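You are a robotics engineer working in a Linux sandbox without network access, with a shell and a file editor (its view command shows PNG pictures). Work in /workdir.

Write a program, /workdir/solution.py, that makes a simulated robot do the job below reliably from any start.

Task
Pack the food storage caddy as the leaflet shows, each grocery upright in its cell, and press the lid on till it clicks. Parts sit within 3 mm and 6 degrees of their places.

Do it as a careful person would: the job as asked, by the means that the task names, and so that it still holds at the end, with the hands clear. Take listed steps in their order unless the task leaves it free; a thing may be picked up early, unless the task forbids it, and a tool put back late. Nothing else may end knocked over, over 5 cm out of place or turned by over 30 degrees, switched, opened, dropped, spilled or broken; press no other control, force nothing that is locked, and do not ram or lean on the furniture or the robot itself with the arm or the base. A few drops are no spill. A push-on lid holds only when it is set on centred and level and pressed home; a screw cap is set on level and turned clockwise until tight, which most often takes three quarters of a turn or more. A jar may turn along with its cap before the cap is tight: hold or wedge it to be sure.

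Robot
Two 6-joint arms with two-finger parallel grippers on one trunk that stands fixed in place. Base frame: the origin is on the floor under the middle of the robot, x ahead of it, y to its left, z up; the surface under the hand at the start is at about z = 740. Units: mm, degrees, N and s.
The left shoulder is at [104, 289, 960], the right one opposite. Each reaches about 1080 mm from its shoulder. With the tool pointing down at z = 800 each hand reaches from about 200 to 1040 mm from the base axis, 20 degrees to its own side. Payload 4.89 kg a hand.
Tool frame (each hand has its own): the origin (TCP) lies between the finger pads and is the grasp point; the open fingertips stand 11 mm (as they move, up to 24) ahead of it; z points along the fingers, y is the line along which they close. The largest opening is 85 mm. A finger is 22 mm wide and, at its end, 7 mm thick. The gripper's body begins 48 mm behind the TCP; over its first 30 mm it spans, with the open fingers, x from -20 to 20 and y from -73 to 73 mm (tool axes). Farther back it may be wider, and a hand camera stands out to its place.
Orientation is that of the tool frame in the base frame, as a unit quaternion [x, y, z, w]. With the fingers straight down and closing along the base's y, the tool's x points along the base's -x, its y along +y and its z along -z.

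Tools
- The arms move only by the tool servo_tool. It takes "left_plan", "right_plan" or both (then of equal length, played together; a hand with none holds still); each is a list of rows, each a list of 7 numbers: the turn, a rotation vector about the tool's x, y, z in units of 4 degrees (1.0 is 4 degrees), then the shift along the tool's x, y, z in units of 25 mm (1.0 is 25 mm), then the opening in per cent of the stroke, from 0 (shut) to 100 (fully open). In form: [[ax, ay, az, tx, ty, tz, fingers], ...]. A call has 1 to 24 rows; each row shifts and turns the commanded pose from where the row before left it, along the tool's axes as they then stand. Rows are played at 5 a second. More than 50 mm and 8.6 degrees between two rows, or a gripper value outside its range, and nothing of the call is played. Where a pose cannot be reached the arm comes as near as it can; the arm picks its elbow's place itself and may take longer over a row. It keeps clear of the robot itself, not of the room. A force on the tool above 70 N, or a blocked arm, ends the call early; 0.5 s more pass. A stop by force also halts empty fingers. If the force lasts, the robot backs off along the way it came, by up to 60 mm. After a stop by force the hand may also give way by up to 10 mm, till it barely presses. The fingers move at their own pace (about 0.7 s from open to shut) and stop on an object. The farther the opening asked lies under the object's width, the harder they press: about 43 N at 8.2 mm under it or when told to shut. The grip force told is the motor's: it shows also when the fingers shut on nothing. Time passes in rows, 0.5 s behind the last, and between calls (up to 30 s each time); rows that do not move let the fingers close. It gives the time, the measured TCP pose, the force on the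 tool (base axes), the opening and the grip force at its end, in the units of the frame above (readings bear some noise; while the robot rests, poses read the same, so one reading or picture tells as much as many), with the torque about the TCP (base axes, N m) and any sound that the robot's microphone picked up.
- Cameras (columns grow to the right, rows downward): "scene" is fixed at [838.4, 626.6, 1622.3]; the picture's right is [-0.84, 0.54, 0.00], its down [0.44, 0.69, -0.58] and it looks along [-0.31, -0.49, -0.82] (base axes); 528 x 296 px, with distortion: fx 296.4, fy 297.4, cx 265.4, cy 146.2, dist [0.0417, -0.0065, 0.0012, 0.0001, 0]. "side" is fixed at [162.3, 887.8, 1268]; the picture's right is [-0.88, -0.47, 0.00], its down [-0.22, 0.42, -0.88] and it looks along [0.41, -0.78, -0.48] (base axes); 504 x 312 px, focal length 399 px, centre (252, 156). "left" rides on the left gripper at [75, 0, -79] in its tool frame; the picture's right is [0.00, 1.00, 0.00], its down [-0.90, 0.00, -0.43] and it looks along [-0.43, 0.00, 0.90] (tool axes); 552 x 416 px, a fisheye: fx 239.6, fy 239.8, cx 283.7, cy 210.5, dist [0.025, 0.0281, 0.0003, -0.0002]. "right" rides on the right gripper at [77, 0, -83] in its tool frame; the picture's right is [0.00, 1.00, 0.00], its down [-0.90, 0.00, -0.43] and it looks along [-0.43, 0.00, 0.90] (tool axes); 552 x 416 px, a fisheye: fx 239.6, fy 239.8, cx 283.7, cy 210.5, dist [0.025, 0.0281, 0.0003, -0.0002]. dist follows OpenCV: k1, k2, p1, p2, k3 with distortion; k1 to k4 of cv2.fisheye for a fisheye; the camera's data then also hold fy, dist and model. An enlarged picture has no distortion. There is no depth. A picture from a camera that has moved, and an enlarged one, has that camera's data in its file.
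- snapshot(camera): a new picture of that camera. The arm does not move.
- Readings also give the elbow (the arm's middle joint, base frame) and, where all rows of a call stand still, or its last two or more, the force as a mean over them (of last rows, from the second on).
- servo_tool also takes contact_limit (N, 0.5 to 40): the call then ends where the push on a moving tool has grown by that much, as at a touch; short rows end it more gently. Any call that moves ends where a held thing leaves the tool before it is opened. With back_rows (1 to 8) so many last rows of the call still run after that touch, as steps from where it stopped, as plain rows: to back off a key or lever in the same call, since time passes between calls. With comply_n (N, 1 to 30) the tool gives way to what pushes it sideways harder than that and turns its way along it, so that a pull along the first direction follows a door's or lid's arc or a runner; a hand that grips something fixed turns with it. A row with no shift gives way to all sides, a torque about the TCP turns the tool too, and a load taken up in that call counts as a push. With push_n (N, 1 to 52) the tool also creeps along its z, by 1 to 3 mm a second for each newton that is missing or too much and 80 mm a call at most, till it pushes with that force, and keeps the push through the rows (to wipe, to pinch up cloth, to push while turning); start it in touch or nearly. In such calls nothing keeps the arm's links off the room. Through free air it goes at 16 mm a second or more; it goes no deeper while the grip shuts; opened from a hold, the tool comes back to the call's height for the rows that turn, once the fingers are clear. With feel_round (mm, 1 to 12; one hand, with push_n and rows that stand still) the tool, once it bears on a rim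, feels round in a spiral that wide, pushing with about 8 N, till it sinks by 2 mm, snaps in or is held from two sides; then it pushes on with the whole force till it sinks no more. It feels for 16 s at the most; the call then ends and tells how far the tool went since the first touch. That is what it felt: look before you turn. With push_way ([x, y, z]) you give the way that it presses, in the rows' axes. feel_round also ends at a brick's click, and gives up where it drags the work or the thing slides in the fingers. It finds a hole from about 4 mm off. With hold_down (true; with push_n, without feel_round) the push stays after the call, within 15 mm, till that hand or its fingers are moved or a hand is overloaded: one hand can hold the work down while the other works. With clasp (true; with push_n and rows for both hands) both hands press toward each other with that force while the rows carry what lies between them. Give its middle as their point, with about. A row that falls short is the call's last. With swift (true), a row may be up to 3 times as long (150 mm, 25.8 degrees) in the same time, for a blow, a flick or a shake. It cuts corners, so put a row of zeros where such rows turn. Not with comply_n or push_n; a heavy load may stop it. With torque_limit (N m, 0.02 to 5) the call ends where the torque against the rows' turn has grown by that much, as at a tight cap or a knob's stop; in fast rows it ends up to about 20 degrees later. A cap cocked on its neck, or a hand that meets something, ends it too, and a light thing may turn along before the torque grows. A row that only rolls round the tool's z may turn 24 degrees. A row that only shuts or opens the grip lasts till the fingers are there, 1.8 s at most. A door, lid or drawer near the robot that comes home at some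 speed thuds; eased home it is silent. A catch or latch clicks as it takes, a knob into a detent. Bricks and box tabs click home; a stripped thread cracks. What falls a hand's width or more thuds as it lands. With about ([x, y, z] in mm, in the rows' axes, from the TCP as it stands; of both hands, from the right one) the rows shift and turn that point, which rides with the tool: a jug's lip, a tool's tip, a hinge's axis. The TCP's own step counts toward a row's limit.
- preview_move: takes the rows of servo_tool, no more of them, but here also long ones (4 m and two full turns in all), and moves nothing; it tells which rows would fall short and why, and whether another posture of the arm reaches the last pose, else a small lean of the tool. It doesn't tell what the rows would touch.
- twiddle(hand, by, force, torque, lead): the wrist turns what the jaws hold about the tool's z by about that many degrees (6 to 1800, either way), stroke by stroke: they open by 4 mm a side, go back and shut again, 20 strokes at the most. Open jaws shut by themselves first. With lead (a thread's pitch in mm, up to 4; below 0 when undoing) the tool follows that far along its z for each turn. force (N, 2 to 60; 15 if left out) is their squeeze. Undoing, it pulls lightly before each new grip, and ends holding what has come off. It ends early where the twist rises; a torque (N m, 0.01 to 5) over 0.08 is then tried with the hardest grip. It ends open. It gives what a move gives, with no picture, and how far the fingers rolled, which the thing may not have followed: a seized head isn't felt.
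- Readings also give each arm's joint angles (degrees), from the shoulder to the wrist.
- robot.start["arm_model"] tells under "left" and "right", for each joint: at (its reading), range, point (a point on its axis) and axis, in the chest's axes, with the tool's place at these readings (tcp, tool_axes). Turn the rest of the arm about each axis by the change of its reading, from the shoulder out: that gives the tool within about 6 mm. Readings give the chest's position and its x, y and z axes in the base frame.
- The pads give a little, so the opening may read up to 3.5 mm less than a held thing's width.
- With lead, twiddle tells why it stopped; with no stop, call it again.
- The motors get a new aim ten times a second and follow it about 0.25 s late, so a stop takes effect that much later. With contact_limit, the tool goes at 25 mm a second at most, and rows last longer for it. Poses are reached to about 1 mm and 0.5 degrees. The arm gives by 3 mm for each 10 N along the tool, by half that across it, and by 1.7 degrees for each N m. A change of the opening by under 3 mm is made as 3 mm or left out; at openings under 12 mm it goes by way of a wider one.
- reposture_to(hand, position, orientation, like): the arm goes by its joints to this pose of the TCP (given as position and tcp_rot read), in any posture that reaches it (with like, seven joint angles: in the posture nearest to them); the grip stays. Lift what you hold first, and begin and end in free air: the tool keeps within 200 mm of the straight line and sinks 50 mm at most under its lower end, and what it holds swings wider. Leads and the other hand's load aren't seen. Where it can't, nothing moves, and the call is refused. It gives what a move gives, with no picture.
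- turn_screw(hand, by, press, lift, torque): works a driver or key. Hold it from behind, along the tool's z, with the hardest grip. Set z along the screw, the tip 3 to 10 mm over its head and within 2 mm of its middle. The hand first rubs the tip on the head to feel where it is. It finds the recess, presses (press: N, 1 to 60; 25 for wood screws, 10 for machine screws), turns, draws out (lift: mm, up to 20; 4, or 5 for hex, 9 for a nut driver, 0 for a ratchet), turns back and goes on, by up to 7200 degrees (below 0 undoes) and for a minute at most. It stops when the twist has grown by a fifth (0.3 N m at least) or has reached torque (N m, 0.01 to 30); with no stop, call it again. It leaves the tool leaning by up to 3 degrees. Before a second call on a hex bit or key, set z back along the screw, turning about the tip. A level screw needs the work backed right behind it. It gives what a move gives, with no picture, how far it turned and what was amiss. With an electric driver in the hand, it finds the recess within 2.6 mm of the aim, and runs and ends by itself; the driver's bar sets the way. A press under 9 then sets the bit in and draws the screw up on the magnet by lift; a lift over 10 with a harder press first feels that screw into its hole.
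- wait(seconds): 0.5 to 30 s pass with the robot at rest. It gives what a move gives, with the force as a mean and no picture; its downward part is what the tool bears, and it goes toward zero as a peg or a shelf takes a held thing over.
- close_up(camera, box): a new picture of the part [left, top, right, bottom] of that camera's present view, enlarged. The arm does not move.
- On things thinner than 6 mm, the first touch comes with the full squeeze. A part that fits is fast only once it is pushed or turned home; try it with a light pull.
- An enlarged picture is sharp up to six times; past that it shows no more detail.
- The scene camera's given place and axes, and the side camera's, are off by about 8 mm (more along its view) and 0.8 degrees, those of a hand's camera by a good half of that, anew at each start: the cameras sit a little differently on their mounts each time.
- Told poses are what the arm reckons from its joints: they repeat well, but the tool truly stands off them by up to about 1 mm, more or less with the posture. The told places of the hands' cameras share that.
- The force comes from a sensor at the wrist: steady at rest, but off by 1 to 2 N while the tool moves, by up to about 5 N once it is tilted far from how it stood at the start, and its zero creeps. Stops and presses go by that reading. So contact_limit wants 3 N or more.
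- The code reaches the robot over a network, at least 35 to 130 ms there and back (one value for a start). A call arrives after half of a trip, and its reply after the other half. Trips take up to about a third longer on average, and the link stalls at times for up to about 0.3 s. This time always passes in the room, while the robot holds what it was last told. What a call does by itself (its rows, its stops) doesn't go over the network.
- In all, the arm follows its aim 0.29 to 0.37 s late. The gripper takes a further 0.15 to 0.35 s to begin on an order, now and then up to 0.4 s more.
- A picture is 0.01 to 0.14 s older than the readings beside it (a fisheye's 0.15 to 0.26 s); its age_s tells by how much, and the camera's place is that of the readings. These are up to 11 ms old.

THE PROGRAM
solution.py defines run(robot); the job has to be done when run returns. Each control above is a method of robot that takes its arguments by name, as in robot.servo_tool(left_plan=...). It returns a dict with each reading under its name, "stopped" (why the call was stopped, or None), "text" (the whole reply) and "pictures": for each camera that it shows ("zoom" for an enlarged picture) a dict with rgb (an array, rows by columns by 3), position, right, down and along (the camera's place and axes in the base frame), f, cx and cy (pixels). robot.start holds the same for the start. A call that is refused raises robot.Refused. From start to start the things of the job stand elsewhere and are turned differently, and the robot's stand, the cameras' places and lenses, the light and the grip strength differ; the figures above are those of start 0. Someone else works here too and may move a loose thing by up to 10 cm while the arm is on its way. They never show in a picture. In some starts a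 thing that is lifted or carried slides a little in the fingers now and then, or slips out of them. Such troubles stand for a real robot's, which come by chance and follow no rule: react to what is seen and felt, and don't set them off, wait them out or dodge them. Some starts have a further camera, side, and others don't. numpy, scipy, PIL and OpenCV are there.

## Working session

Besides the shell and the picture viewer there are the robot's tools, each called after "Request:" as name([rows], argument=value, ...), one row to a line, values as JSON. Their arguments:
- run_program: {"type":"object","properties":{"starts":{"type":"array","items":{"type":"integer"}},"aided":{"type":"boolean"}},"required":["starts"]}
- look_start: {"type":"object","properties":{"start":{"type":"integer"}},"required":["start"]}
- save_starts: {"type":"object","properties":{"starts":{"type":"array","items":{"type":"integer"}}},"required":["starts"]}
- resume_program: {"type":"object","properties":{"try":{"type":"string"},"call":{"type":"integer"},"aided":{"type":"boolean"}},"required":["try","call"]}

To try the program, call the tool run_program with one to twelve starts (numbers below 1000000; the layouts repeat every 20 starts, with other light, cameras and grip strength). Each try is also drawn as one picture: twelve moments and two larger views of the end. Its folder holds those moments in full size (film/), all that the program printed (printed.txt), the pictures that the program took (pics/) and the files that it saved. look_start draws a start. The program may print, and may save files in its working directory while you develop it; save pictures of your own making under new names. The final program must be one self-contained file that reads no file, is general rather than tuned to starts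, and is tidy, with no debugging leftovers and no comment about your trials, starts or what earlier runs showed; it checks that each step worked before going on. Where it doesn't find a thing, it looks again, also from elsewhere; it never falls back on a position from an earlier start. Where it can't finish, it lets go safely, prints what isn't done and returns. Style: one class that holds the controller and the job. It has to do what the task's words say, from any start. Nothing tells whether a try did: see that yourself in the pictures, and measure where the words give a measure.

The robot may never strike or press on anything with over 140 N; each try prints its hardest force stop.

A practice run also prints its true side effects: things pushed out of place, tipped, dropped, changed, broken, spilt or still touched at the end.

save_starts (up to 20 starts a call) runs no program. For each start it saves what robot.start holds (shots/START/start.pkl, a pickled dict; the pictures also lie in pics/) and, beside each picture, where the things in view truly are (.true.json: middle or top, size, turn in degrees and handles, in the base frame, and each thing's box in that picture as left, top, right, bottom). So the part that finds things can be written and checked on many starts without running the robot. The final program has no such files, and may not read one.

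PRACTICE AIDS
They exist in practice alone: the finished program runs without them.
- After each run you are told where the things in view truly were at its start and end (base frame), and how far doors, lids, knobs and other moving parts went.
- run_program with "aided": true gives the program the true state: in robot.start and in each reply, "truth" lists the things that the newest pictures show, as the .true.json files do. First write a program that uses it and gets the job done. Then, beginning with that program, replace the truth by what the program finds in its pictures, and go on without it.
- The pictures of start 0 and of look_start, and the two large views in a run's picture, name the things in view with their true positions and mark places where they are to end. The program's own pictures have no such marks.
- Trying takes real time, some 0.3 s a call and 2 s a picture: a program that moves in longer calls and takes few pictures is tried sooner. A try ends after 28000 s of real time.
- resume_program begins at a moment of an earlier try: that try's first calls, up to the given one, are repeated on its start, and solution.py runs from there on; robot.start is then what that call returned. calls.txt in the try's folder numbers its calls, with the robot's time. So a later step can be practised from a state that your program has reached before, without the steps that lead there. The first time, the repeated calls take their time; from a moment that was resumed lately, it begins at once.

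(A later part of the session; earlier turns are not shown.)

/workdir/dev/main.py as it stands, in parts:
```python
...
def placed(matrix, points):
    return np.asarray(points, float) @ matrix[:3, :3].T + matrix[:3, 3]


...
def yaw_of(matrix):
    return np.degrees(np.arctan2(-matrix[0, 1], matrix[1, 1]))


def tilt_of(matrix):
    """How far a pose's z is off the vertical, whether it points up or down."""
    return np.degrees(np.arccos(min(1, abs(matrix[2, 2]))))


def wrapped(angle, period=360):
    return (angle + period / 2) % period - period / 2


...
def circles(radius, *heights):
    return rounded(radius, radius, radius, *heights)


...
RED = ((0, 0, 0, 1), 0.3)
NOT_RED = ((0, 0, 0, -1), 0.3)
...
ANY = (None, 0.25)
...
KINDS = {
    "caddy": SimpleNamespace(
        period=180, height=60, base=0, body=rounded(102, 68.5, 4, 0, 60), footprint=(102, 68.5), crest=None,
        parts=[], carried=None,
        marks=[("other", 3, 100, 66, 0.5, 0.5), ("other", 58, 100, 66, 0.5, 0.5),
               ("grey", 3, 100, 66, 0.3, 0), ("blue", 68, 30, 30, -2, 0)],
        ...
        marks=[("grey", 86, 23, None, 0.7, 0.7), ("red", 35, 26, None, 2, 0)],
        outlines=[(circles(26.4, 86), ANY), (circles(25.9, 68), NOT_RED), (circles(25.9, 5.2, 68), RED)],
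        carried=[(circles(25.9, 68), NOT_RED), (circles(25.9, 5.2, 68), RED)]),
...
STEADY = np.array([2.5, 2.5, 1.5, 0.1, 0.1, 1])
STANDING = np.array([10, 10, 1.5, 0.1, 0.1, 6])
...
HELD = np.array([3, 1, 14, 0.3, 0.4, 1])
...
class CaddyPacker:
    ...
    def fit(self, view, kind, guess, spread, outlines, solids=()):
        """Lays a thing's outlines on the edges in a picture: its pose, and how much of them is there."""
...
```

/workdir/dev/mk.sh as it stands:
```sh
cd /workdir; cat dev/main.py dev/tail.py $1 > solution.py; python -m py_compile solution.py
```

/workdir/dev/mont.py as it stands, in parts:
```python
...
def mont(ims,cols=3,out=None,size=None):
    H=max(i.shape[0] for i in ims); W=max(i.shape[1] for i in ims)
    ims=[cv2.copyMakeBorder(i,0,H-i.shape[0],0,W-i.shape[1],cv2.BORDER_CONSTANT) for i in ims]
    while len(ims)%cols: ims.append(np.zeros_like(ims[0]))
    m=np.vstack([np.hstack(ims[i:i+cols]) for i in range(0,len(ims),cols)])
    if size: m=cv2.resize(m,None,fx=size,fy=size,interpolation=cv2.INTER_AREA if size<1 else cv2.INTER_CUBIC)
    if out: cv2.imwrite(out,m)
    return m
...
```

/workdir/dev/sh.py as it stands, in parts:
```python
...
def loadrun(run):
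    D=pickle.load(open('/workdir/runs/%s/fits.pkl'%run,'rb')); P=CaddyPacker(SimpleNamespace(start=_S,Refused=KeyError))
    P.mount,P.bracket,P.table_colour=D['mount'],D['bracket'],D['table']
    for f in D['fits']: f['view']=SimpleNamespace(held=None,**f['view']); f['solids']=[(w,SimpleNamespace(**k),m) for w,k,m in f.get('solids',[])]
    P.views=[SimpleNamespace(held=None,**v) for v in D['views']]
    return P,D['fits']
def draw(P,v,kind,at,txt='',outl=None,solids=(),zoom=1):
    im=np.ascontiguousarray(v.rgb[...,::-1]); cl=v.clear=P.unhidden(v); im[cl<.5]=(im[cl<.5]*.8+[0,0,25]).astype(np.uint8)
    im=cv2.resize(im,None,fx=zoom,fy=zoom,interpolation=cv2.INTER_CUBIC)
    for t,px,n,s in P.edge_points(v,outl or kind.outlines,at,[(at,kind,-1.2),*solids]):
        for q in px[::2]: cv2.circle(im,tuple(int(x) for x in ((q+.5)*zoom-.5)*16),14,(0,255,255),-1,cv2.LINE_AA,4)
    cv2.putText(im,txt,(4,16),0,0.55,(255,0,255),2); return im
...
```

View /workdir/runs/028_start60/film.png

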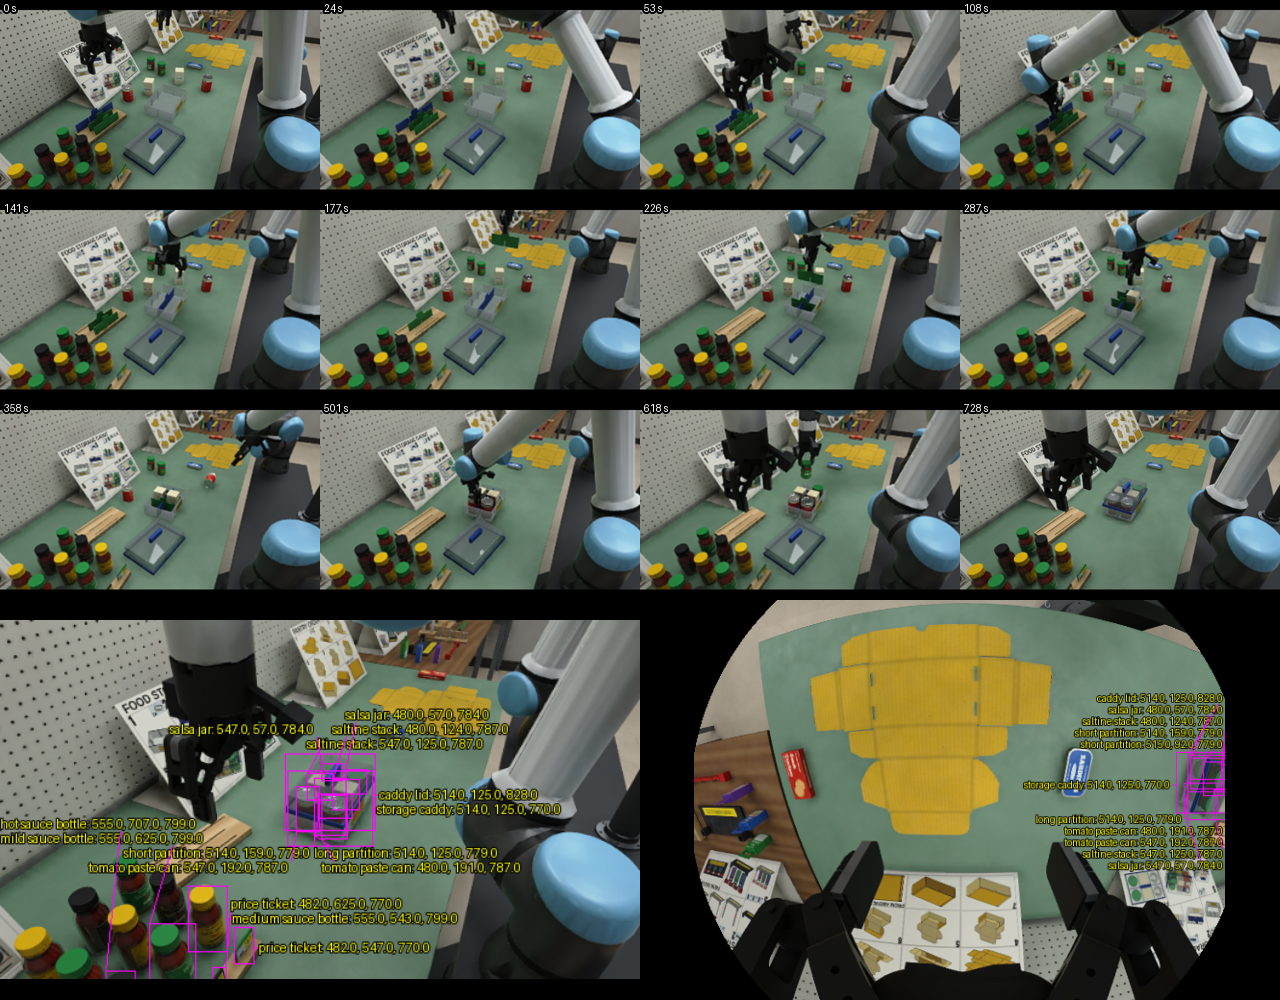

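```bash
cd /workdir; cat dev/acc.py; cat dev/lg.sh; python - <<'E'
import numpy as np
rows=[]
for line in open('dev/end028.txt'):
    v=list(map(float,line.split())); n=int(v.pop(0)); cx,cy,cyaw=v[:3]; v=v[3:]
    o=[]
    for name,seats,per in [('long',[(0,0)],180)]+2*[('short',[(-33.5,0),(33.5,0)],180)]+2*[('can',[(-67,-33.5),(-67,33.5)],0)]+2*[('salt',[(0,-33.5),(0,33.5)],90)]+2*[('jar',[(67,-33.5),(67,33.5)],0)]:
        x,y=v[:2]; v=v[2+bool(per):]
        p=complex(x-cx,y-cy)*np.exp(-1j*np.radians(cyaw)); s=min(seats,key=lambda s:abs(p-complex(*s))); e=p-complex(*s)
        if name in('can','jar'):
            hy={(-67,-33.5):45,(-67,33.5):-45,(67,-33.5):-45,(67,33.5):45}[s]
            yaw=(cyaw+hy+90)%180-90; et=e*np.exp(1j*np.radians(cyaw-yaw))
            o.append('%s%s yaw%4.0f cad(%4.1f,%4.1f) hand(%4.1f,%4.1f)'%(name,'+' if s[1]>0 else '-',yaw,e.real,e.imag,et.real,et.imag)); rows.append((name,et,e,s))
    print(n,' | '.join(sorted(o)))
for nm in('can','jar'):
    a=np.array([r[1] for r in rows if r[0]==nm]); print(nm,'hand mean',a.mean().round(2),'sd',a.real.std().round(2),a.imag.std().round(2))
    for sg in(-1,1):
        a=np.array([r[2] for r in rows if r[0]==nm and r[3][1]*sg>0]); print('  caddy',sg,a.mean().round(2),a.real.std().round(2),a.imag.std().round(2))
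E
grep -h RESULT runs/022_start*/log.txt | grep -E 'can|jar' | cut -c1-70 | head -60
```

```text
import sys; sys.path.insert(0,'/workdir/dev')
from sh import *
import re,glob,os
from multiprocessing import Pool
num=lambda s: np.array([float(x) for x in re.findall(r'-?\d+\.?\d*',s)])
def one(run):
    L=open(run+'/log.txt').read().split('\n'); out=[]; P,F=loadrun(os.path.basename(run))
    for i,l in enumerate(L):
        if not re.match(r'\[\d+\] short ',l): continue
        mv=[x for x in L[max(0,i-14):i] if ' mv ' in x]; nx=[x for x in L[i:i+16]]
        rel=[x for x in nx if ' mv ' in x]; ft=[x for x in nx if re.search(r'FIT \d+ (can|jar|saltine)',x) and 'HELD' not in x]
        if not rel or not ft or not any('RESULT' in x for x in nx): continue
        g=lambda x:num(re.search(r'mv . (\[.*?\])',x).group(1))
        f=F[int(re.search(r'FIT (\d+)',ft[0]).group(1))]; k=KINDS[f['name']]
        at,sup=P.fit(f['view'],k,f['guess'],STEADY,k.outlines,f['solids'])
        out.append((f['name'],(g(rel[0])-g(mv[-1]))[:2],(at-f['guess'])[:2,3],f['view'].hand,f['view'].told@inv(P.bracket[f['view'].hand]),run[-11:],f['truth'] and (np.array(f['truth']['centre'])-at[:3,3])[:2]))
    return out
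if __name__=='__main__':
    R=sum(Pool(2).map(one,sorted(sum([glob.glob('/workdir/runs/%s*'%a) for a in sys.argv[1:]],[]))),[])
    for n in ('can','jar','saltine stack'):
        r=[x for x in R if x[0]==n and norm(x[2])<4]; E=np.array([x[1] for x in r]); D=np.array([x[2] for x in r]); b=(E*D).sum()/(E*E).sum()
        print(n,len(r),'tool err rms',np.sqrt((E**2).sum(1).mean()).round(2),'result rms',np.sqrt((D**2).sum(1).mean()).round(2),'slope %.2f'%b,'rest rms',np.sqrt(((D-b*E)**2).sum(1).mean()).round(2),'means',E.mean(0),D.mean(0),'max',norm(D,axis=1).max().round(2))
        T=np.array([np.r_[x[2]-x[1],0]@x[4][:3,:3] for x in r])[:,:2]; print('   rest in tool frame mean',T.mean(0),'sd',T.std(0))
        if 'salt' in n:
            for x,t in zip(r,T):
                if norm(t)>1.4: print('     ',x[5],x[3],t,'true-est',None if x[6] is None else (np.r_[x[6],0]@x[4][:3,:3])[:2])
cd /workdir; awk -v a=$2 -v b=$3 '{n=substr($1,2)+0} n>=a&&n<=b' runs/$1/log.txt | grep -v -E "TEXT|${4:-NOTHING}" | sed 's/  */ /g; s/STOP stopped in row/STOP/; s/([a-z]* hand): the force.*//; s/contact_limit/cl/; s/; the commanded.*//; s/partition/p./' | cut -c1-160
56 can+ yaw  53 cad( 0.2, 1.1) hand( 0.7,-0.9) | can- yaw -37 cad( 0.7, 0.4) hand( 0.8,-0.2) | jar+ yaw -37 cad( 0.2,-0.5) hand(-0.2,-0.6) | jar- yaw  53 cad(-0.0,-0.1) hand(-0.1, 0.1)
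57 can+ yaw -55 cad( 1.4,-1.4) hand( 2.0, 0.0) | can- yaw  35 cad( 1.9,-0.3) hand( 1.1,-1.6) | jar+ yaw  35 cad( 0.1, 0.7) hand( 0.5, 0.4) | jar- yaw -55 cad( 0.7, 0.8) hand(-0.0, 1.0)
58 can+ yaw -51 cad(-1.9, 0.5) hand( 1.7, 1.0) | can- yaw  39 cad( 0.1, 0.3) hand(-0.3,-0.2) | jar+ yaw  39 cad(-1.4, 2.6) hand(-0.8,-2.8) | jar- yaw -51 cad(-0.3, 1.3) hand( 1.1,-0.7)
59 can+ yaw  45 cad(-1.0, 0.5) hand( 1.1, 0.4) | can- yaw -45 cad( 0.0, 1.5) hand( 1.1, 1.1) | jar+ yaw -45 cad( 0.0,-0.5) hand(-0.4,-0.4) | jar- yaw  45 cad( 0.0, 0.5) hand( 0.4,-0.4)
60 can+ yaw  45 cad( 0.0,-0.5) hand(-0.4, 0.4) | can- yaw -45 cad( 1.0,-0.5) hand( 0.4,-1.1) | jar+ yaw -45 cad( 1.0,-0.5) hand( 0.4,-1.1) | jar- yaw  45 cad( 1.0,-0.5) hand(-1.1,-0.4)
61 can+ yaw -72 cad( 0.6,-2.3) hand( 2.0,-1.2) | can- yaw  18 cad( 1.1,-0.1) hand( 0.7,-0.8) | jar+ yaw  18 cad(-0.6,-0.8) hand(-1.0,-0.1) | jar- yaw -72 cad( 0.3, 0.5) hand(-0.1, 0.6)
62 can+ yaw -37 cad(-1.1,-0.7) hand( 0.3, 1.3) | can- yaw  53 cad(-0.5,-1.4) hand( 1.4, 0.7) | jar+ yaw  53 cad(-0.7,-0.4) hand( 0.8,-0.2) | jar- yaw -37 cad(-0.0,-0.1) hand(-0.1, 0.1)
63 can+ yaw -62 cad( 1.7,-1.2) hand( 2.0, 0.4) | can- yaw  28 cad( 1.9, 0.0) hand( 1.4,-1.4) | jar+ yaw  28 cad( 0.6,-1.3) hand(-0.6,-1.3) | jar- yaw -62 cad(-0.2,-0.4) hand( 0.2,-0.4)
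64 can+ yaw -41 cad( 1.2, 0.2) hand( 0.7, 1.0) | can- yaw  49 cad( 1.6, 2.0) hand( 2.6, 0.2) | jar+ yaw  49 cad( 0.6, 0.9) hand( 1.0, 0.2) | jar- yaw -41 cad(-0.1, 0.8) hand(-0.6, 0.4)
65 can+ yaw  50 cad(-0.5,-1.5) hand( 0.7,-1.4) | can- yaw -40 cad(-1.3,-1.7) hand( 2.1, 0.2) | jar+ yaw -40 cad(-0.8,-0.1) hand( 0.7,-0.5) | jar- yaw  50 cad(-0.6, 0.6) hand(-0.9,-0.0)
66 can+ yaw  36 cad(-0.1, 0.4) hand( 0.4,-0.2) | can- yaw -54 cad( 0.3, 0.7) hand( 0.7, 0.2) | jar+ yaw -54 cad(-0.5, 0.3) hand(-0.1, 0.6) | jar- yaw  36 cad( 1.0, 0.7) hand(-0.2,-1.2)
67 can+ yaw  41 cad( 0.4, 0.9) hand( 0.4,-1.0) | can- yaw -49 cad( 1.0, 1.8) hand( 2.0, 0.5) | jar+ yaw -49 cad( 0.9,-0.7) hand( 0.1,-1.1) | jar- yaw  41 cad( 0.5, 0.1) hand(-0.3,-0.4)
can hand mean (1.06-0.11j) sd 0.77 0.84
  caddy -1 (0.66+0.22j) 0.95 1.11
  caddy 1 (0.07-0.32j) 1.04 1.04
jar hand mean (-0.05-0.34j) sd 0.59 0.78
  caddy -1 (0.19+0.33j) 0.49 0.53
  caddy 1 (-0.06-0.04j) 0.72 0.99
[267] RESULT can [-0.51  1.2  -2.25] [-0.06 -0.21 -0.01]
[295] RESULT can [-1.29 -0.89 -2.17] [ 0.05 -0.28  0.01]
[324] RESULT jar [1.85 0.5  0.26] [-0.08  0.   -0.06]
[351] RESULT jar [1.46 0.41 2.16] [-0.03  0.28  0.03]
[356] RESULT jar [1.79 0.5  0.4 ] [-0.05  0.05 -0.09]
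[361] RESULT jar [1.63 0.4  2.27] [-0.02  0.29  0.02]
[366] RESULT can [-1.23 -0.83 -2.17] [ 0.04 -0.27 -0.07]
[371] RESULT can [-0.53  1.08 -2.81] [ 0.13 -0.58 -0.18]
[223] RESULT can [ 0.48 -0.48  0.17] [-0.03 -0.03  0.27]
[255] RESULT can [-2.3   0.22 -2.35] [-0.14 -0.18  0.06]
[284] RESULT can [-2.14 -1.37 -0.75] [-0.37  0.16 -0.12]
[314] RESULT can [-0.96 -0.56 -0.71] [-0.38  0.17  0.14]
[343] RESULT jar [-0.05  0.44  0.  ] [-0.06  0.14 -0.05]
[372] RESULT jar [-0.99 -0.5   0.28] [ 0.13 -0.08 -0.08]
[376] RESULT jar [-0.96 -0.54  0.22] [ 0.13 -0.07 -0.09]
[381] RESULT jar [-0.08  0.48 -0.16] [-0.03  0.16 -0.06]
[386] RESULT can [-0.88 -0.4  -0.93] [-0.46  0.2  -0.03]
[391] RESULT can [ 0.49 -0.51  0.25] [-0.13 -0.13 -0.01]
[220] RESULT can [0.7  0.82 0.11] [0.06 0.15 0.14]
[249] RESULT can [-0.95  0.47 -2.28] [ 0.11 -0.29  0.08]
[278] RESULT jar [0.21 0.15 0.21] [-0.05  0.03  0.  ]
[308] RESULT jar [0.43 0.46 0.24] [ 0.06 -0.01 -0.02]
[312] RESULT jar [0.31 0.5  0.38] [ 0.07 -0.01  0.  ]
[317] RESULT jar [ 0.02  0.24 -0.09] [ 0.03  0.16 -0.  ]
[326] RESULT can [5.07 1.52 1.52] [ 0.45  2.09 -0.22]
[357] RESULT can [0. 0. 0.] [-0. -0.  0.]
[457] RESULT can [ 1.03 -0.56 -2.9 ] [ 0.35 -0.18 -0.29]
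[462] RESULT jar [0.63 0.13 0.14] [ 0.08  0.02 -0.09]
[467] RESULT jar [0.15 0.07 0.14] [-0.05  0.09 -0.05]
[476] RESULT can [0. 0. 0.] [ 0. -0. -0.]
[533] RESULT can [-2.57  0.45 -4.48] [-0.06 -0.21  0.07]
[561] RESULT can [-1.24  1.23 -0.33] [ 0.03 -0.17  0.09]
[566] RESULT jar [0.62 0.11 0.17] [ 0.08  0.   -0.06]
[571] RESULT jar [ 0.15  0.14 -0.04] [-0.05  0.07 -0.04]
[576] RESULT can [-1.27  1.13 -0.4 ] [-0.03 -0.15  0.08]
[581] RESULT can [0.72 0.75 0.29] [-0.01  0.07  0.24]
[232] RESULT can [ 1.29 -0.82  0.06] [0.16 0.04 0.01]
[261] RESULT can [ 1.17 -0.37  0.07] [-0.14 -0.08  0.48]
[290] RESULT jar [-1.13  0.4   0.71] [-0.01 -0.07 -0.01]
[319] RESULT jar [-0.95 -0.31  0.54] [ 0.09 -0.11  0.01]
[323] RESULT jar [-0.98 -0.32  0.56] [ 0.1 -0.1  0. ]
[328] RESULT jar [-1.12  0.39  0.5 ] [ 0.01 -0.05  0.  ]
[333] RESULT can [ 1.3  -0.39 -0.34] [-0.12 -0.06  0.28]
[338] RESULT can [ 1.25 -0.79  0.01] [ 0.08 -0.    0.34]
[233] RESULT can [ 0.21  0.14 -0.22] [-0.08  0.05  0.07]
[262] RESULT can [-0.68  0.29 -2.15] [ 0.04 -0.18  0.12]
[291] RESULT jar [0.78 0.9  0.07] [-0.06  0.02 -0.  ]
[320] RESULT jar [3.69 0.79 3.44] [-0.04  0.47  0.02]
[350] RESULT jar [0.85 0.55 0.32] [0.02 0.11 0.04]
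[354] RESULT jar [0.87 0.57 0.13] [ 0.03  0.08 -0.  ]
[359] RESULT jar [0.41 0.92 0.02] [-0.05  0.15 -0.09]
[364] RESULT can [-0.56  0.75 -2.51] [ 0.04 -0.33 -0.07]
[369] RESULT can [-0.32 -0.07 -2.46] [-0.16 -0.07  0.05]
[224] RESULT can [0.29 0.16 0.21] [-0.04 -0.16  0.3 ]
[253] RESULT can [-0.07 -0.2   0.24] [-0.12 -0.17  0.28]
[282] RESULT jar [-1.02 -0.41  0.49] [ 0.08 -0.07 -0.02]
[311] RESULT jar [-0.75 -0.69  0.29] [ 0.02 -0.08 -0.  ]
[315] RESULT jar [-0.74 -0.72  0.12] [ 0.03 -0.08  0.05]
[320] RESULT jar [-0.95 -0.41  0.28] [ 0.08 -0.06 -0.01]
[325] RESULT can [-0.1  -0.21  0.28] [-0.15 -0.17  0.33]
```

```bash
cd /workdir; cat dev/sh.py; cat dev/refit.py | head -50; for r in runs/0*; do [ -f $r/fits.pkl ] && echo -n "$(basename $r):$(grep -c true-est $r/log.txt) "; done; echo; du -sh runs; df -h /workdir | tail -1
```

```text
import sys; sys.path.insert(0,'/workdir/dev')
from main import *
import pickle
from mont import mont
np.set_printoptions(suppress=True,precision=2,linewidth=200)
_S=pickle.load(open('/workdir/shots/0/start.pkl','rb'))
def loadrun(run):
    D=pickle.load(open('/workdir/runs/%s/fits.pkl'%run,'rb')); P=CaddyPacker(SimpleNamespace(start=_S,Refused=KeyError))
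    P.mount,P.bracket,P.table_colour=D['mount'],D['bracket'],D['table']
    for f in D['fits']: f['view']=SimpleNamespace(held=None,**f['view']); f['solids']=[(w,SimpleNamespace(**k),m) for w,k,m in f.get('solids',[])]
    P.views=[SimpleNamespace(held=None,**v) for v in D['views']]
    return P,D['fits']
def draw(P,v,kind,at,txt='',outl=None,solids=(),zoom=1):
    im=np.ascontiguousarray(v.rgb[...,::-1]); cl=v.clear=P.unhidden(v); im[cl<.5]=(im[cl<.5]*.8+[0,0,25]).astype(np.uint8)
    im=cv2.resize(im,None,fx=zoom,fy=zoom,interpolation=cv2.INTER_CUBIC)
    for t,px,n,s in P.edge_points(v,outl or kind.outlines,at,[(at,kind,-1.2),*solids]):
        for q in px[::2]: cv2.circle(im,tuple(int(x) for x in ((q+.5)*zoom-.5)*16),14,(0,255,255),-1,cv2.LINE_AA,4)
    cv2.putText(im,txt,(4,16),0,0.55,(255,0,255),2); return im
if __name__=='__main__':
    ims=[]
    for a in sys.argv[1:]:
        if 'start' in a: P,F=loadrun(a); continue
        f=F[int(a)]; ims.append(draw(P,f['view'],KINDS.get(f['name']),f['at'],'%s %s %.2f'%(a,f['name'],f['sup']),f.get('outlines'),f['solids']))
    mont(ims,min(3,len(ims)) if len(ims)!=4 else 2,'/workdir/v/a.png')
from sh import *
import time
ims=[]
for a in sys.argv[1:]:
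    if 'start' in a: P,F=loadrun(a); continue
    f=F[int(a)]; k=KINDS[f['name']]; o=(k.carried if f['held'] else None) or k.outlines; t=time.time()
    sp=HELD if f['held'] else f['spread']
    at,s=P.fit(f['view'],k,f['guess'],sp,o,f['solids']); e=inv(f['guess'])@at; tool=f['view'].told@inv(P.bracket[f['view'].hand])
    print(a,f['name'],f['held'],'%.2f'%s,e[:3,3],turn_of(e),'true-est',(np.array(f['truth']['centre'])-placed(at,(0,0,k.height/2)))@tool[:3,:3] if f['truth'] else '','%.1fs'%(time.time()-t))
    ims.append(draw(P,f['view'],k,at,'%s %.2f'%(a,s),o,f['solids']))
mont(ims[:6],3,'/workdir/v/a.png')
008_start0:54 009_start0:80 009_start1:80 009_start2:80 009_start3:6 009_start4:80 009_start6:80 010_start10:79 010_start11:87 010_start12:109 010_start13:88 010_start14:85 010_start15:89 010_start18:16 010_start3:66 010_start5:81 010_start7:85 010_start8:81 010_start9:79 011_start1:19 011_start2:19 011_start4:19 011_start8:13 012_start1:11 012_start5:11 016_start1:73 016_start5:50 017_start12:66 017_start16:87 017_start18:83 017_start19:86 017_start20:96 017_start21:56 017_start22:83 017_start23:88 017_start24:84 017_start25:83 017_start26:91 017_start3:20 018_start12:3 018_start21:111 018_start27:3 018_start28:100 018_start29:109 018_start3:5 018_start30:115 018_start31:92 019_start12:156 019_start27:118 019_start3:135 019_start30:131 019_start31:125 020_start32:111 020_start33:11 020_start34:125 020_start35:119 020_start36:220 020_start37:3 021_start37:7 022_start38:0 022_start39:0 022_start40:0 022_start41:0 022_start42:0 022_start43:0 022_start44:0 022_start45:0 022_start46:0 022_start47:0 022_start48:0 022_start49:0 023_start45:8 024_start50:143 024_start51:3 024_start52:134 024_start53:23 024_start54:4 024_start55:151 025_start51:8 026_start53:10 027_start54:0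 
15G	runs
/dev/vda        252G   17G   65G  21% /
```

```bash
cd /workdir; cat > dev/cb.py <<'E'
import sys; sys.path.insert(0,'/workdir/dev')
from sh import *
import glob,os
from multiprocessing import Pool
def one(run):
    P,F=loadrun(os.path.basename(run)); out=[]
    for i,f in enumerate(F):
        if f['name'] not in ('can','jar','saltine stack') or not f['truth'] or f['sup']<0.55 or f['truth'].get('tilt'): continue
        k=KINDS[f['name']]; o=(k.carried if f['held'] else None) or k.outlines
        tool=f['view'].told@inv(P.bracket[f['view'].hand]); c=np.array(f['truth']['centre'])
        if f['held']: mode,sp='held',HELD
        elif np.array_equal(f['spread'],STANDING): mode,sp='stand hi' if tool[2,3]-c[2]>95 else 'stand lo',STANDING
        elif f['spread'][0] in (6,2.5): mode,sp='seated',STEADY
        else: continue
        at,s=P.fit(f['view'],k,f['guess'],sp,o,f['solids'])
        e=(c-placed(at,(0,0,k.height/2)))
        if norm(e)>6: continue
        out.append(dict(run=os.path.basename(run),i=i,name=f['name'],mode=mode,hand=f['view'].hand,e=e@tool[:3,:3],sup=s,d=(inv(f['guess'])@at)[:3,3],tg=(c-placed(f['guess'],(0,0,k.height/2)))@tool[:3,:3],lean=tilt_of(tool)))
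    return out
if __name__=='__main__':
    R=sum(Pool(2).map(one,sorted(r for a in sys.argv[1:] for r in glob.glob('/workdir/runs/%s*'%a))),[])
    pickle.dump(R,open('/workdir/v/cb.pkl','wb'))
    for n in ('can','jar','saltine stack'):
        for m in ('stand hi','stand lo','held','seated'):
            r=[x for x in R if x['name']==n and x['mode']==m]; E=np.array([x['e'] for x in r]); G=np.array([x['tg'] for x in r])
            if len(r): print(n,m,len(r),'true-est',E.mean(0),E.std(0),'true-guess',G.mean(0),G.std(0),'sup %.2f'%np.mean([x['sup'] for x in r]))
E
time python dev/cb.py 017 018 019 020 024
```

```text
can stand hi 65 true-est [-0.37 -0.16 -0.21] [0.51 0.67 0.61] true-guess [-0.89 -0.59  0.03] [2.23 1.92 0.14] sup 0.92
can stand lo 64 true-est [-0.22 -0.22 -0.4 ] [0.55 0.64 0.72] true-guess [-0.38 -0.16 -0.01] [0.52 0.67 0.57] sup 0.93
can held 93 true-est [-0.31 -0.41 -0.03] [0.63 0.49 0.9 ] true-guess [-0.43 -0.24 -0.  ] [0.72 0.46 0.79] sup 0.98
can seated 93 true-est [-0.24 -0.28 -0.03] [0.69 0.51 0.93] true-guess [-0.59 -0.33  0.24] [1.01 1.1  0.8 ] sup 0.87
jar stand hi 60 true-est [-0.   -0.27  0.39] [0.47 0.56 0.4 ] true-guess [-0.31 -0.84  0.04] [2.11 1.6  0.18] sup 0.96
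jar stand lo 59 true-est [ 0.02 -0.35  0.36] [0.4  0.54 0.6 ] true-guess [-0.   -0.27  0.4 ] [0.47 0.57 0.4 ] sup 0.92
jar held 82 true-est [ 0.79 -0.43 -0.5 ] [0.55 0.49 0.69] true-guess [ 0.31 -0.24 -0.26] [0.82 0.46 0.73] sup 0.98
jar seated 94 true-est [-0.11 -0.15  0.38] [0.54 0.55 0.61] true-guess [ 0.66 -0.35  0.24] [1.35 0.62 0.64] sup 0.96
saltine stack stand hi 58 true-est [ 0.09 -0.21  0.1 ] [0.55 0.64 0.45] true-guess [-0.43 -0.28 -0.  ] [1.72 1.54 0.01] sup 0.99
saltine stack stand lo 53 true-est [ 0.35 -0.21  0.08] [0.91 0.63 0.67] true-guess [ 0.06 -0.17  0.12] [0.56 0.65 0.45] sup 0.96
saltine stack held 85 true-est [ 0.58 -0.33 -0.67] [0.48 0.63 0.75] true-guess [ 0.42 -0.17  0.47] [0.99 0.61 2.69] sup 1.00
saltine stack seated 84 true-est [ 0.07 -0.35  0.41] [0.42 0.59 0.7 ] true-guess [ 0.37 -0.42  0.22] [0.85 1.13 0.69] sup 0.98
real	1m36.873s
user	2m55.861s
sys	0m13.230s
```

```bash
cd /workdir; cat > dev/cb2.py <<'E'
import sys; sys.path.insert(0,'/workdir/dev')
from sh import *
import glob,os
from multiprocessing import Pool
def one(run):
    P,F=loadrun(os.path.basename(run)); out=[]
    for i,f in enumerate(F):
        if f['name']!='caddy' or not f['truth'] or f['sup']<0.55 or f['spread'][0]>3: continue
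        k=KINDS['caddy']; prev=F[i-1]; nxt=F[i+1] if i+1<len(F) else prev
        tool=f['view'].told@inv(P.bracket[f['view'].hand]); c=np.array(f['truth']['centre'])
        if prev['held']: mode=prev['name']+(' lo' if not nxt['held'] else ' hi')
        else: mode='inspect '+nxt['name']
        if 'lid' in mode: continue
        at,s=P.fit(f['view'],k,f['guess'],STEADY,k.outlines,f['solids'])
        e=(c-placed(at,(0,0,k.height/2)))
        if norm(e)>6: continue
        out.append(dict(run=os.path.basename(run),i=i,mode=mode,hand=f['view'].hand,e=e@tool[:3,:3],sup=s,yaw=wrapped(f['truth']['yaw']-yaw_of(at),180)))
    return out
if __name__=='__main__':
    R=sum(Pool(2).map(one,sorted(r for a in sys.argv[1:] for r in glob.glob('/workdir/runs/%s*'%a))),[])
    pickle.dump(R,open('/workdir/v/cb2.pkl','wb'))
    for m in sorted({x['mode'] for x in R}):
        r=[x for x in R if x['mode']==m]; E=np.array([x['e'] for x in r]); Y=np.array([x['yaw'] for x in r])
        print(m,len(r),'true-est',E.mean(0),E.std(0),'yaw %.2f %.2f'%(Y.mean(),Y.std()),'sup %.2f'%np.mean([x['sup'] for x in r]))
E
time python dev/cb2.py 017 018 019 020 024
```

```text
can hi 23 true-est [ 0.41 -0.25 -0.33] [0.47 0.58 0.65] yaw -0.19 0.33 sup 0.97
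can lo 89 true-est [ 0.36 -0.25 -0.3 ] [0.65 0.61 0.69] yaw -0.19 0.33 sup 0.89
inspect caddy 164 true-est [ 0.27 -0.29  0.21] [0.6  0.68 0.76] yaw -0.11 0.35 sup 0.89
inspect can 30 true-est [ 0.39 -0.18 -0.13] [0.58 0.48 0.56] yaw -0.21 0.33 sup 0.95
inspect jar 27 true-est [ 0.47 -0.16  0.19] [0.46 0.52 0.54] yaw -0.22 0.34 sup 0.94
inspect long partition 29 true-est [ 0.49 -0.18  0.07] [0.86 0.68 0.58] yaw -0.09 0.28 sup 0.99
inspect saltine stack 40 true-est [ 0.35 -0.1   0.13] [0.52 0.51 0.56] yaw -0.11 0.34 sup 0.98
inspect short partition 52 true-est [ 0.24 -0.12  0.28] [0.51 0.55 0.59] yaw -0.14 0.31 sup 1.00
jar hi 12 true-est [ 0.52 -0.1  -0.66] [0.61 0.38 0.35] yaw -0.08 0.34 sup 0.94
jar lo 96 true-est [ 0.46 -0.19 -0.18] [0.63 0.69 0.63] yaw -0.13 0.35 sup 0.86
long partition hi 29 true-est [ 0.24 -0.19 -0.21] [0.45 0.72 0.54] yaw -0.05 0.26 sup 1.00
long partition lo 33 true-est [ 0.46 -0.33 -0.27] [0.78 0.75 0.72] yaw -0.09 0.27 sup 0.98
saltine stack hi 33 true-est [ 0.29 -0.15 -0.23] [0.56 0.45 0.55] yaw -0.17 0.33 sup 0.98
saltine stack lo 82 true-est [ 0.28 -0.19 -0.11] [0.55 0.63 0.67] yaw -0.12 0.33 sup 0.92
short partition hi 47 true-est [0.41 0.15 0.05] [0.5  0.45 0.42] yaw -0.12 0.34 sup 0.97
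short partition lo 88 true-est [ 0.55 -0.12  0.12] [0.76 0.55 0.71] yaw -0.13 0.29 sup 0.89
real	3m46.519s
user	6m39.410s
sys	0m38.492s
```

```bash
cd /workdir; cat > dev/cb3.py <<'E'
import sys; sys.path.insert(0,'/workdir/dev')
from sh import *
import glob,os
from multiprocessing import Pool
VAR=[(25.9,68),(25.9,67.2),(25.9,66.5),(25.6,68),(25.6,67.2)]
def one(run):
    P,F=loadrun(os.path.basename(run)); out=[]; k=KINDS['can']
    for i,f in enumerate(F):
        if f['name']!='can' or not f['truth'] or f['sup']<0.55 or f['truth'].get('tilt'): continue
        tool=f['view'].told@inv(P.bracket[f['view'].hand]); c=np.array(f['truth']['centre'])
        if f['held']: mode,sp='held',HELD
        elif np.array_equal(f['spread'],STANDING): mode,sp='stand hi' if tool[2,3]-c[2]>95 else 'stand lo',STANDING
        elif f['spread'][0] in (6,2.5): mode,sp='seated',STEADY
        else: continue
        for r,h in VAR:
            o=[(circles(r,h),NOT_RED),(circles(r,5.2,h),RED)]+([] if f['held'] else [(circles(26.4,86),ANY)])
            at,s=P.fit(f['view'],k,f['guess'],sp,o,f['solids']); e=(c-placed(at,(0,0,k.height/2)))
            if norm(e)<6: out.append(dict(var=(r,h),mode=mode,e=e@tool[:3,:3],sup=s))
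    return out
if __name__=='__main__':
    R=sum(Pool(2).map(one,sorted(r for a in sys.argv[1:] for r in glob.glob('/workdir/runs/%s*'%a))),[])
    for m in ('stand hi','stand lo','held','seated'):
        for v in VAR:
            r=[x for x in R if x['var']==v and x['mode']==m]; E=np.array([x['e'] for x in r])
            print(m,v,len(r),'true-est',E.mean(0),E.std(0),'sup %.2f'%np.mean([x['sup'] for x in r]))
E
time python dev/cb3.py 017 018 019 020 024
python - <<'E'
import sys; sys.path.insert(0,'/workdir/dev')
from sh import *
P,F=loadrun('024_start50'); ims=[]
for i,f in enumerate(F):
    if f['name'] in('can','jar') and f['held'] and len(ims)<99: ims.append((f['name'],i))
print(ims)
o=[]
for nm in ('can','jar'):
    f=F[[i for n,i in ims if n==nm][1]]; k=KINDS[nm]; at,s=P.fit(f['view'],k,f['guess'],HELD,k.carried); o.append(draw(P,f['view'],k,at,nm,k.carried,zoom=1.5))
mont(o,2,'/workdir/v/a.png')
E
```

```text
stand hi (25.9, 68) 65 true-est [-0.37 -0.16 -0.21] [0.51 0.67 0.61] sup 0.92
stand hi (25.9, 67.2) 65 true-est [-0.28 -0.16 -0.15] [0.52 0.66 0.56] sup 0.92
stand hi (25.9, 66.5) 65 true-est [-0.21 -0.16 -0.16] [0.52 0.66 0.56] sup 0.93
stand hi (25.6, 68) 65 true-est [-0.98 -0.18  0.22] [0.51 0.68 0.54] sup 0.94
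stand hi (25.6, 67.2) 65 true-est [-0.87 -0.18  0.22] [0.51 0.68 0.54] sup 0.94
stand lo (25.9, 68) 64 true-est [-0.22 -0.22 -0.4 ] [0.55 0.64 0.72] sup 0.93
stand lo (25.9, 67.2) 64 true-est [-0.14 -0.22 -0.28] [0.55 0.64 0.64] sup 0.93
stand lo (25.9, 66.5) 64 true-est [-0.11 -0.22 -0.18] [0.52 0.64 0.67] sup 0.94
stand lo (25.6, 68) 64 true-est [-0.9  -0.25 -0.15] [0.49 0.64 0.75] sup 0.93
stand lo (25.6, 67.2) 64 true-est [-0.71 -0.24 -0.04] [0.49 0.65 0.71] sup 0.93
held (25.9, 68) 93 true-est [-0.31 -0.41 -0.03] [0.63 0.49 0.9 ] sup 0.98
held (25.9, 67.2) 93 true-est [-0.39 -0.41  0.75] [0.63 0.49 0.89] sup 0.98
held (25.9, 66.5) 93 true-est [-0.45 -0.41  1.44] [0.63 0.49 0.88] sup 0.98
held (25.6, 68) 93 true-est [-1.11 -0.41  1.02] [0.64 0.49 0.92] sup 0.98
held (25.6, 67.2) 93 true-est [-1.18 -0.41  1.81] [0.64 0.49 0.91] sup 0.99
seated (25.9, 68) 93 true-est [-0.24 -0.28 -0.03] [0.69 0.51 0.93] sup 0.87
seated (25.9, 67.2) 93 true-est [-0.14 -0.29 -0.08] [0.68 0.6  0.85] sup 0.87
seated (25.9, 66.5) 93 true-est [-0.01 -0.28 -0.15] [0.68 0.6  0.84] sup 0.88
seated (25.6, 68) 93 true-est [-0.68 -0.28  0.29] [0.69 0.51 0.99] sup 0.88
seated (25.6, 67.2) 93 true-est [-0.52 -0.28  0.31] [0.67 0.51 0.94] sup 0.88
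[('can', 54), ('can', 57), ('can', 66), ('can', 69), ('jar', 78), ('jar', 81), ('jar', 91), ('jar', 93), ('jar', 105), ('jar', 108)]
real	4m30.193s
user	8m12.642s
sys	0m29.832s
```

View /workdir/v/a.png

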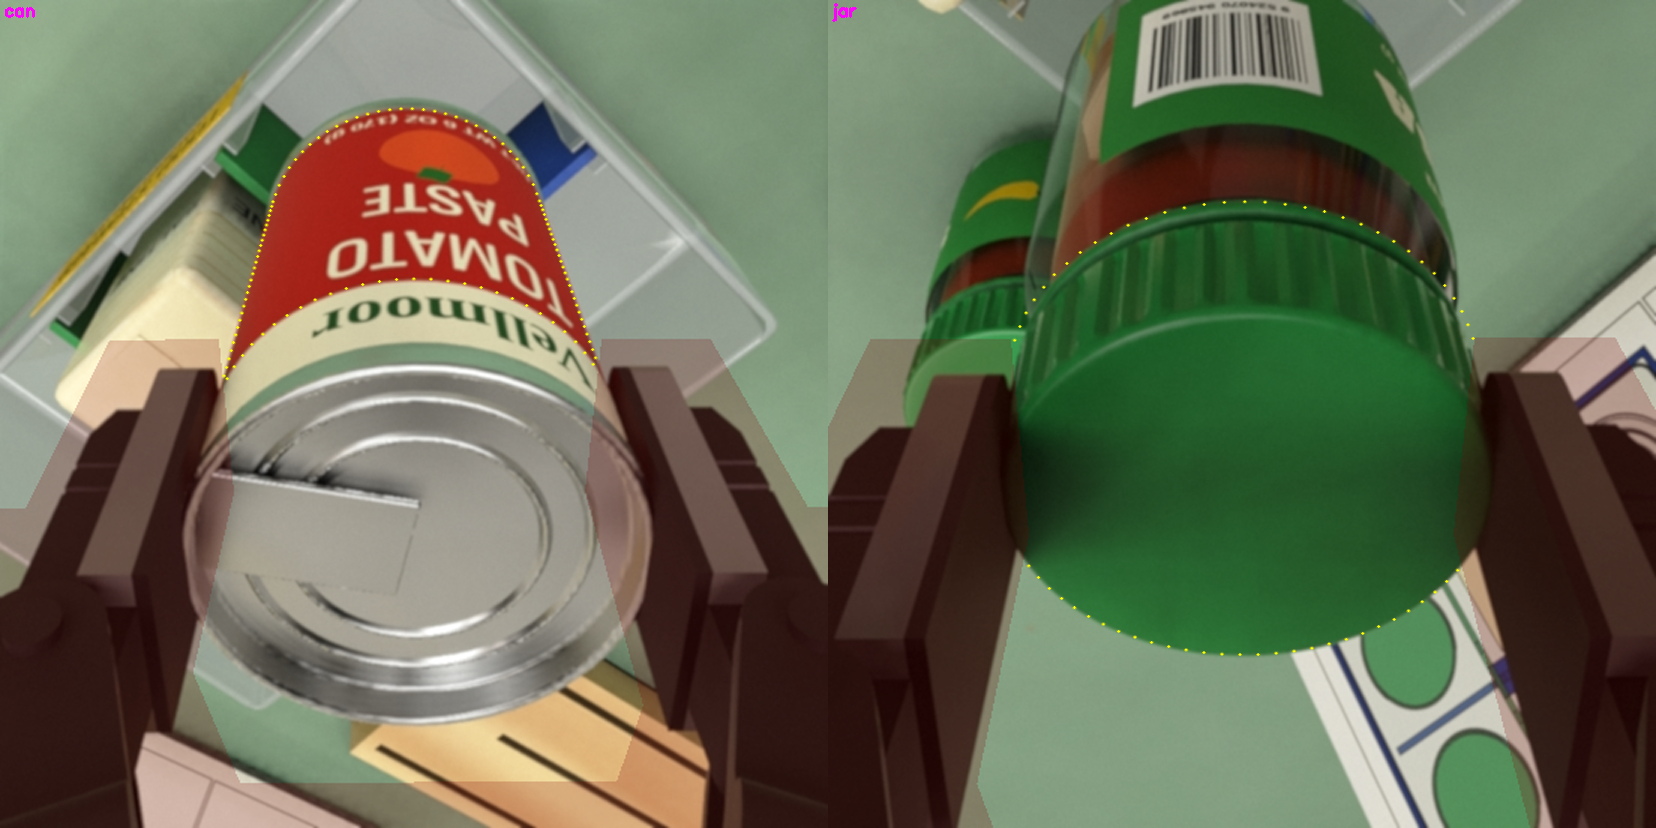

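```bash
cd /workdir; python - <<'E'
p='dev/main.py'; s=open(p).read()
assert s.count('circles(25.9, 68)')==2 and s.count('circles(25.9, 5.2, 68)')==2
s=s.replace('circles(25.9, 68)','circles(26.2, 67.3)').replace('circles(25.9, 5.2, 68)','circles(26.2, 5, 67.3)')
open(p,'w').write(s)
E
grep -n "26.2" dev/main.py; sed -i 's/^VAR=.*/VAR=[(26.2,67.3)]/; s/circles(r,5.2,h)/circles(r,5,h)/' dev/cb3.py; python dev/cb3.py 017 018 019 020 024; sh dev/mk.sh
```

```text
181:        period=0, height=86, base=0, body=circles(26, 0, 86), footprint=(26.2, None),
186:        outlines=[(circles(26.4, 86), ANY), (circles(26.2, 67.3), NOT_RED), (circles(26.2, 5, 67.3), RED)],
187:        carried=[(circles(26.2, 67.3), NOT_RED), (circles(26.2, 5, 67.3), RED)]),
stand hi (26.2, 67.3) 65 true-est [ 0.14 -0.16 -0.67] [0.52 0.66 0.56] sup 0.92
stand lo (26.2, 67.3) 64 true-est [ 0.29 -0.22 -0.66] [0.51 0.64 0.67] sup 0.93
held (26.2, 67.3) 93 true-est [ 0.43 -0.41 -0.41] [0.63 0.49 0.87] sup 0.98
seated (26.2, 67.3) 93 true-est [ 0.35 -0.27 -0.72] [0.69 0.6  0.83] sup 0.86
```

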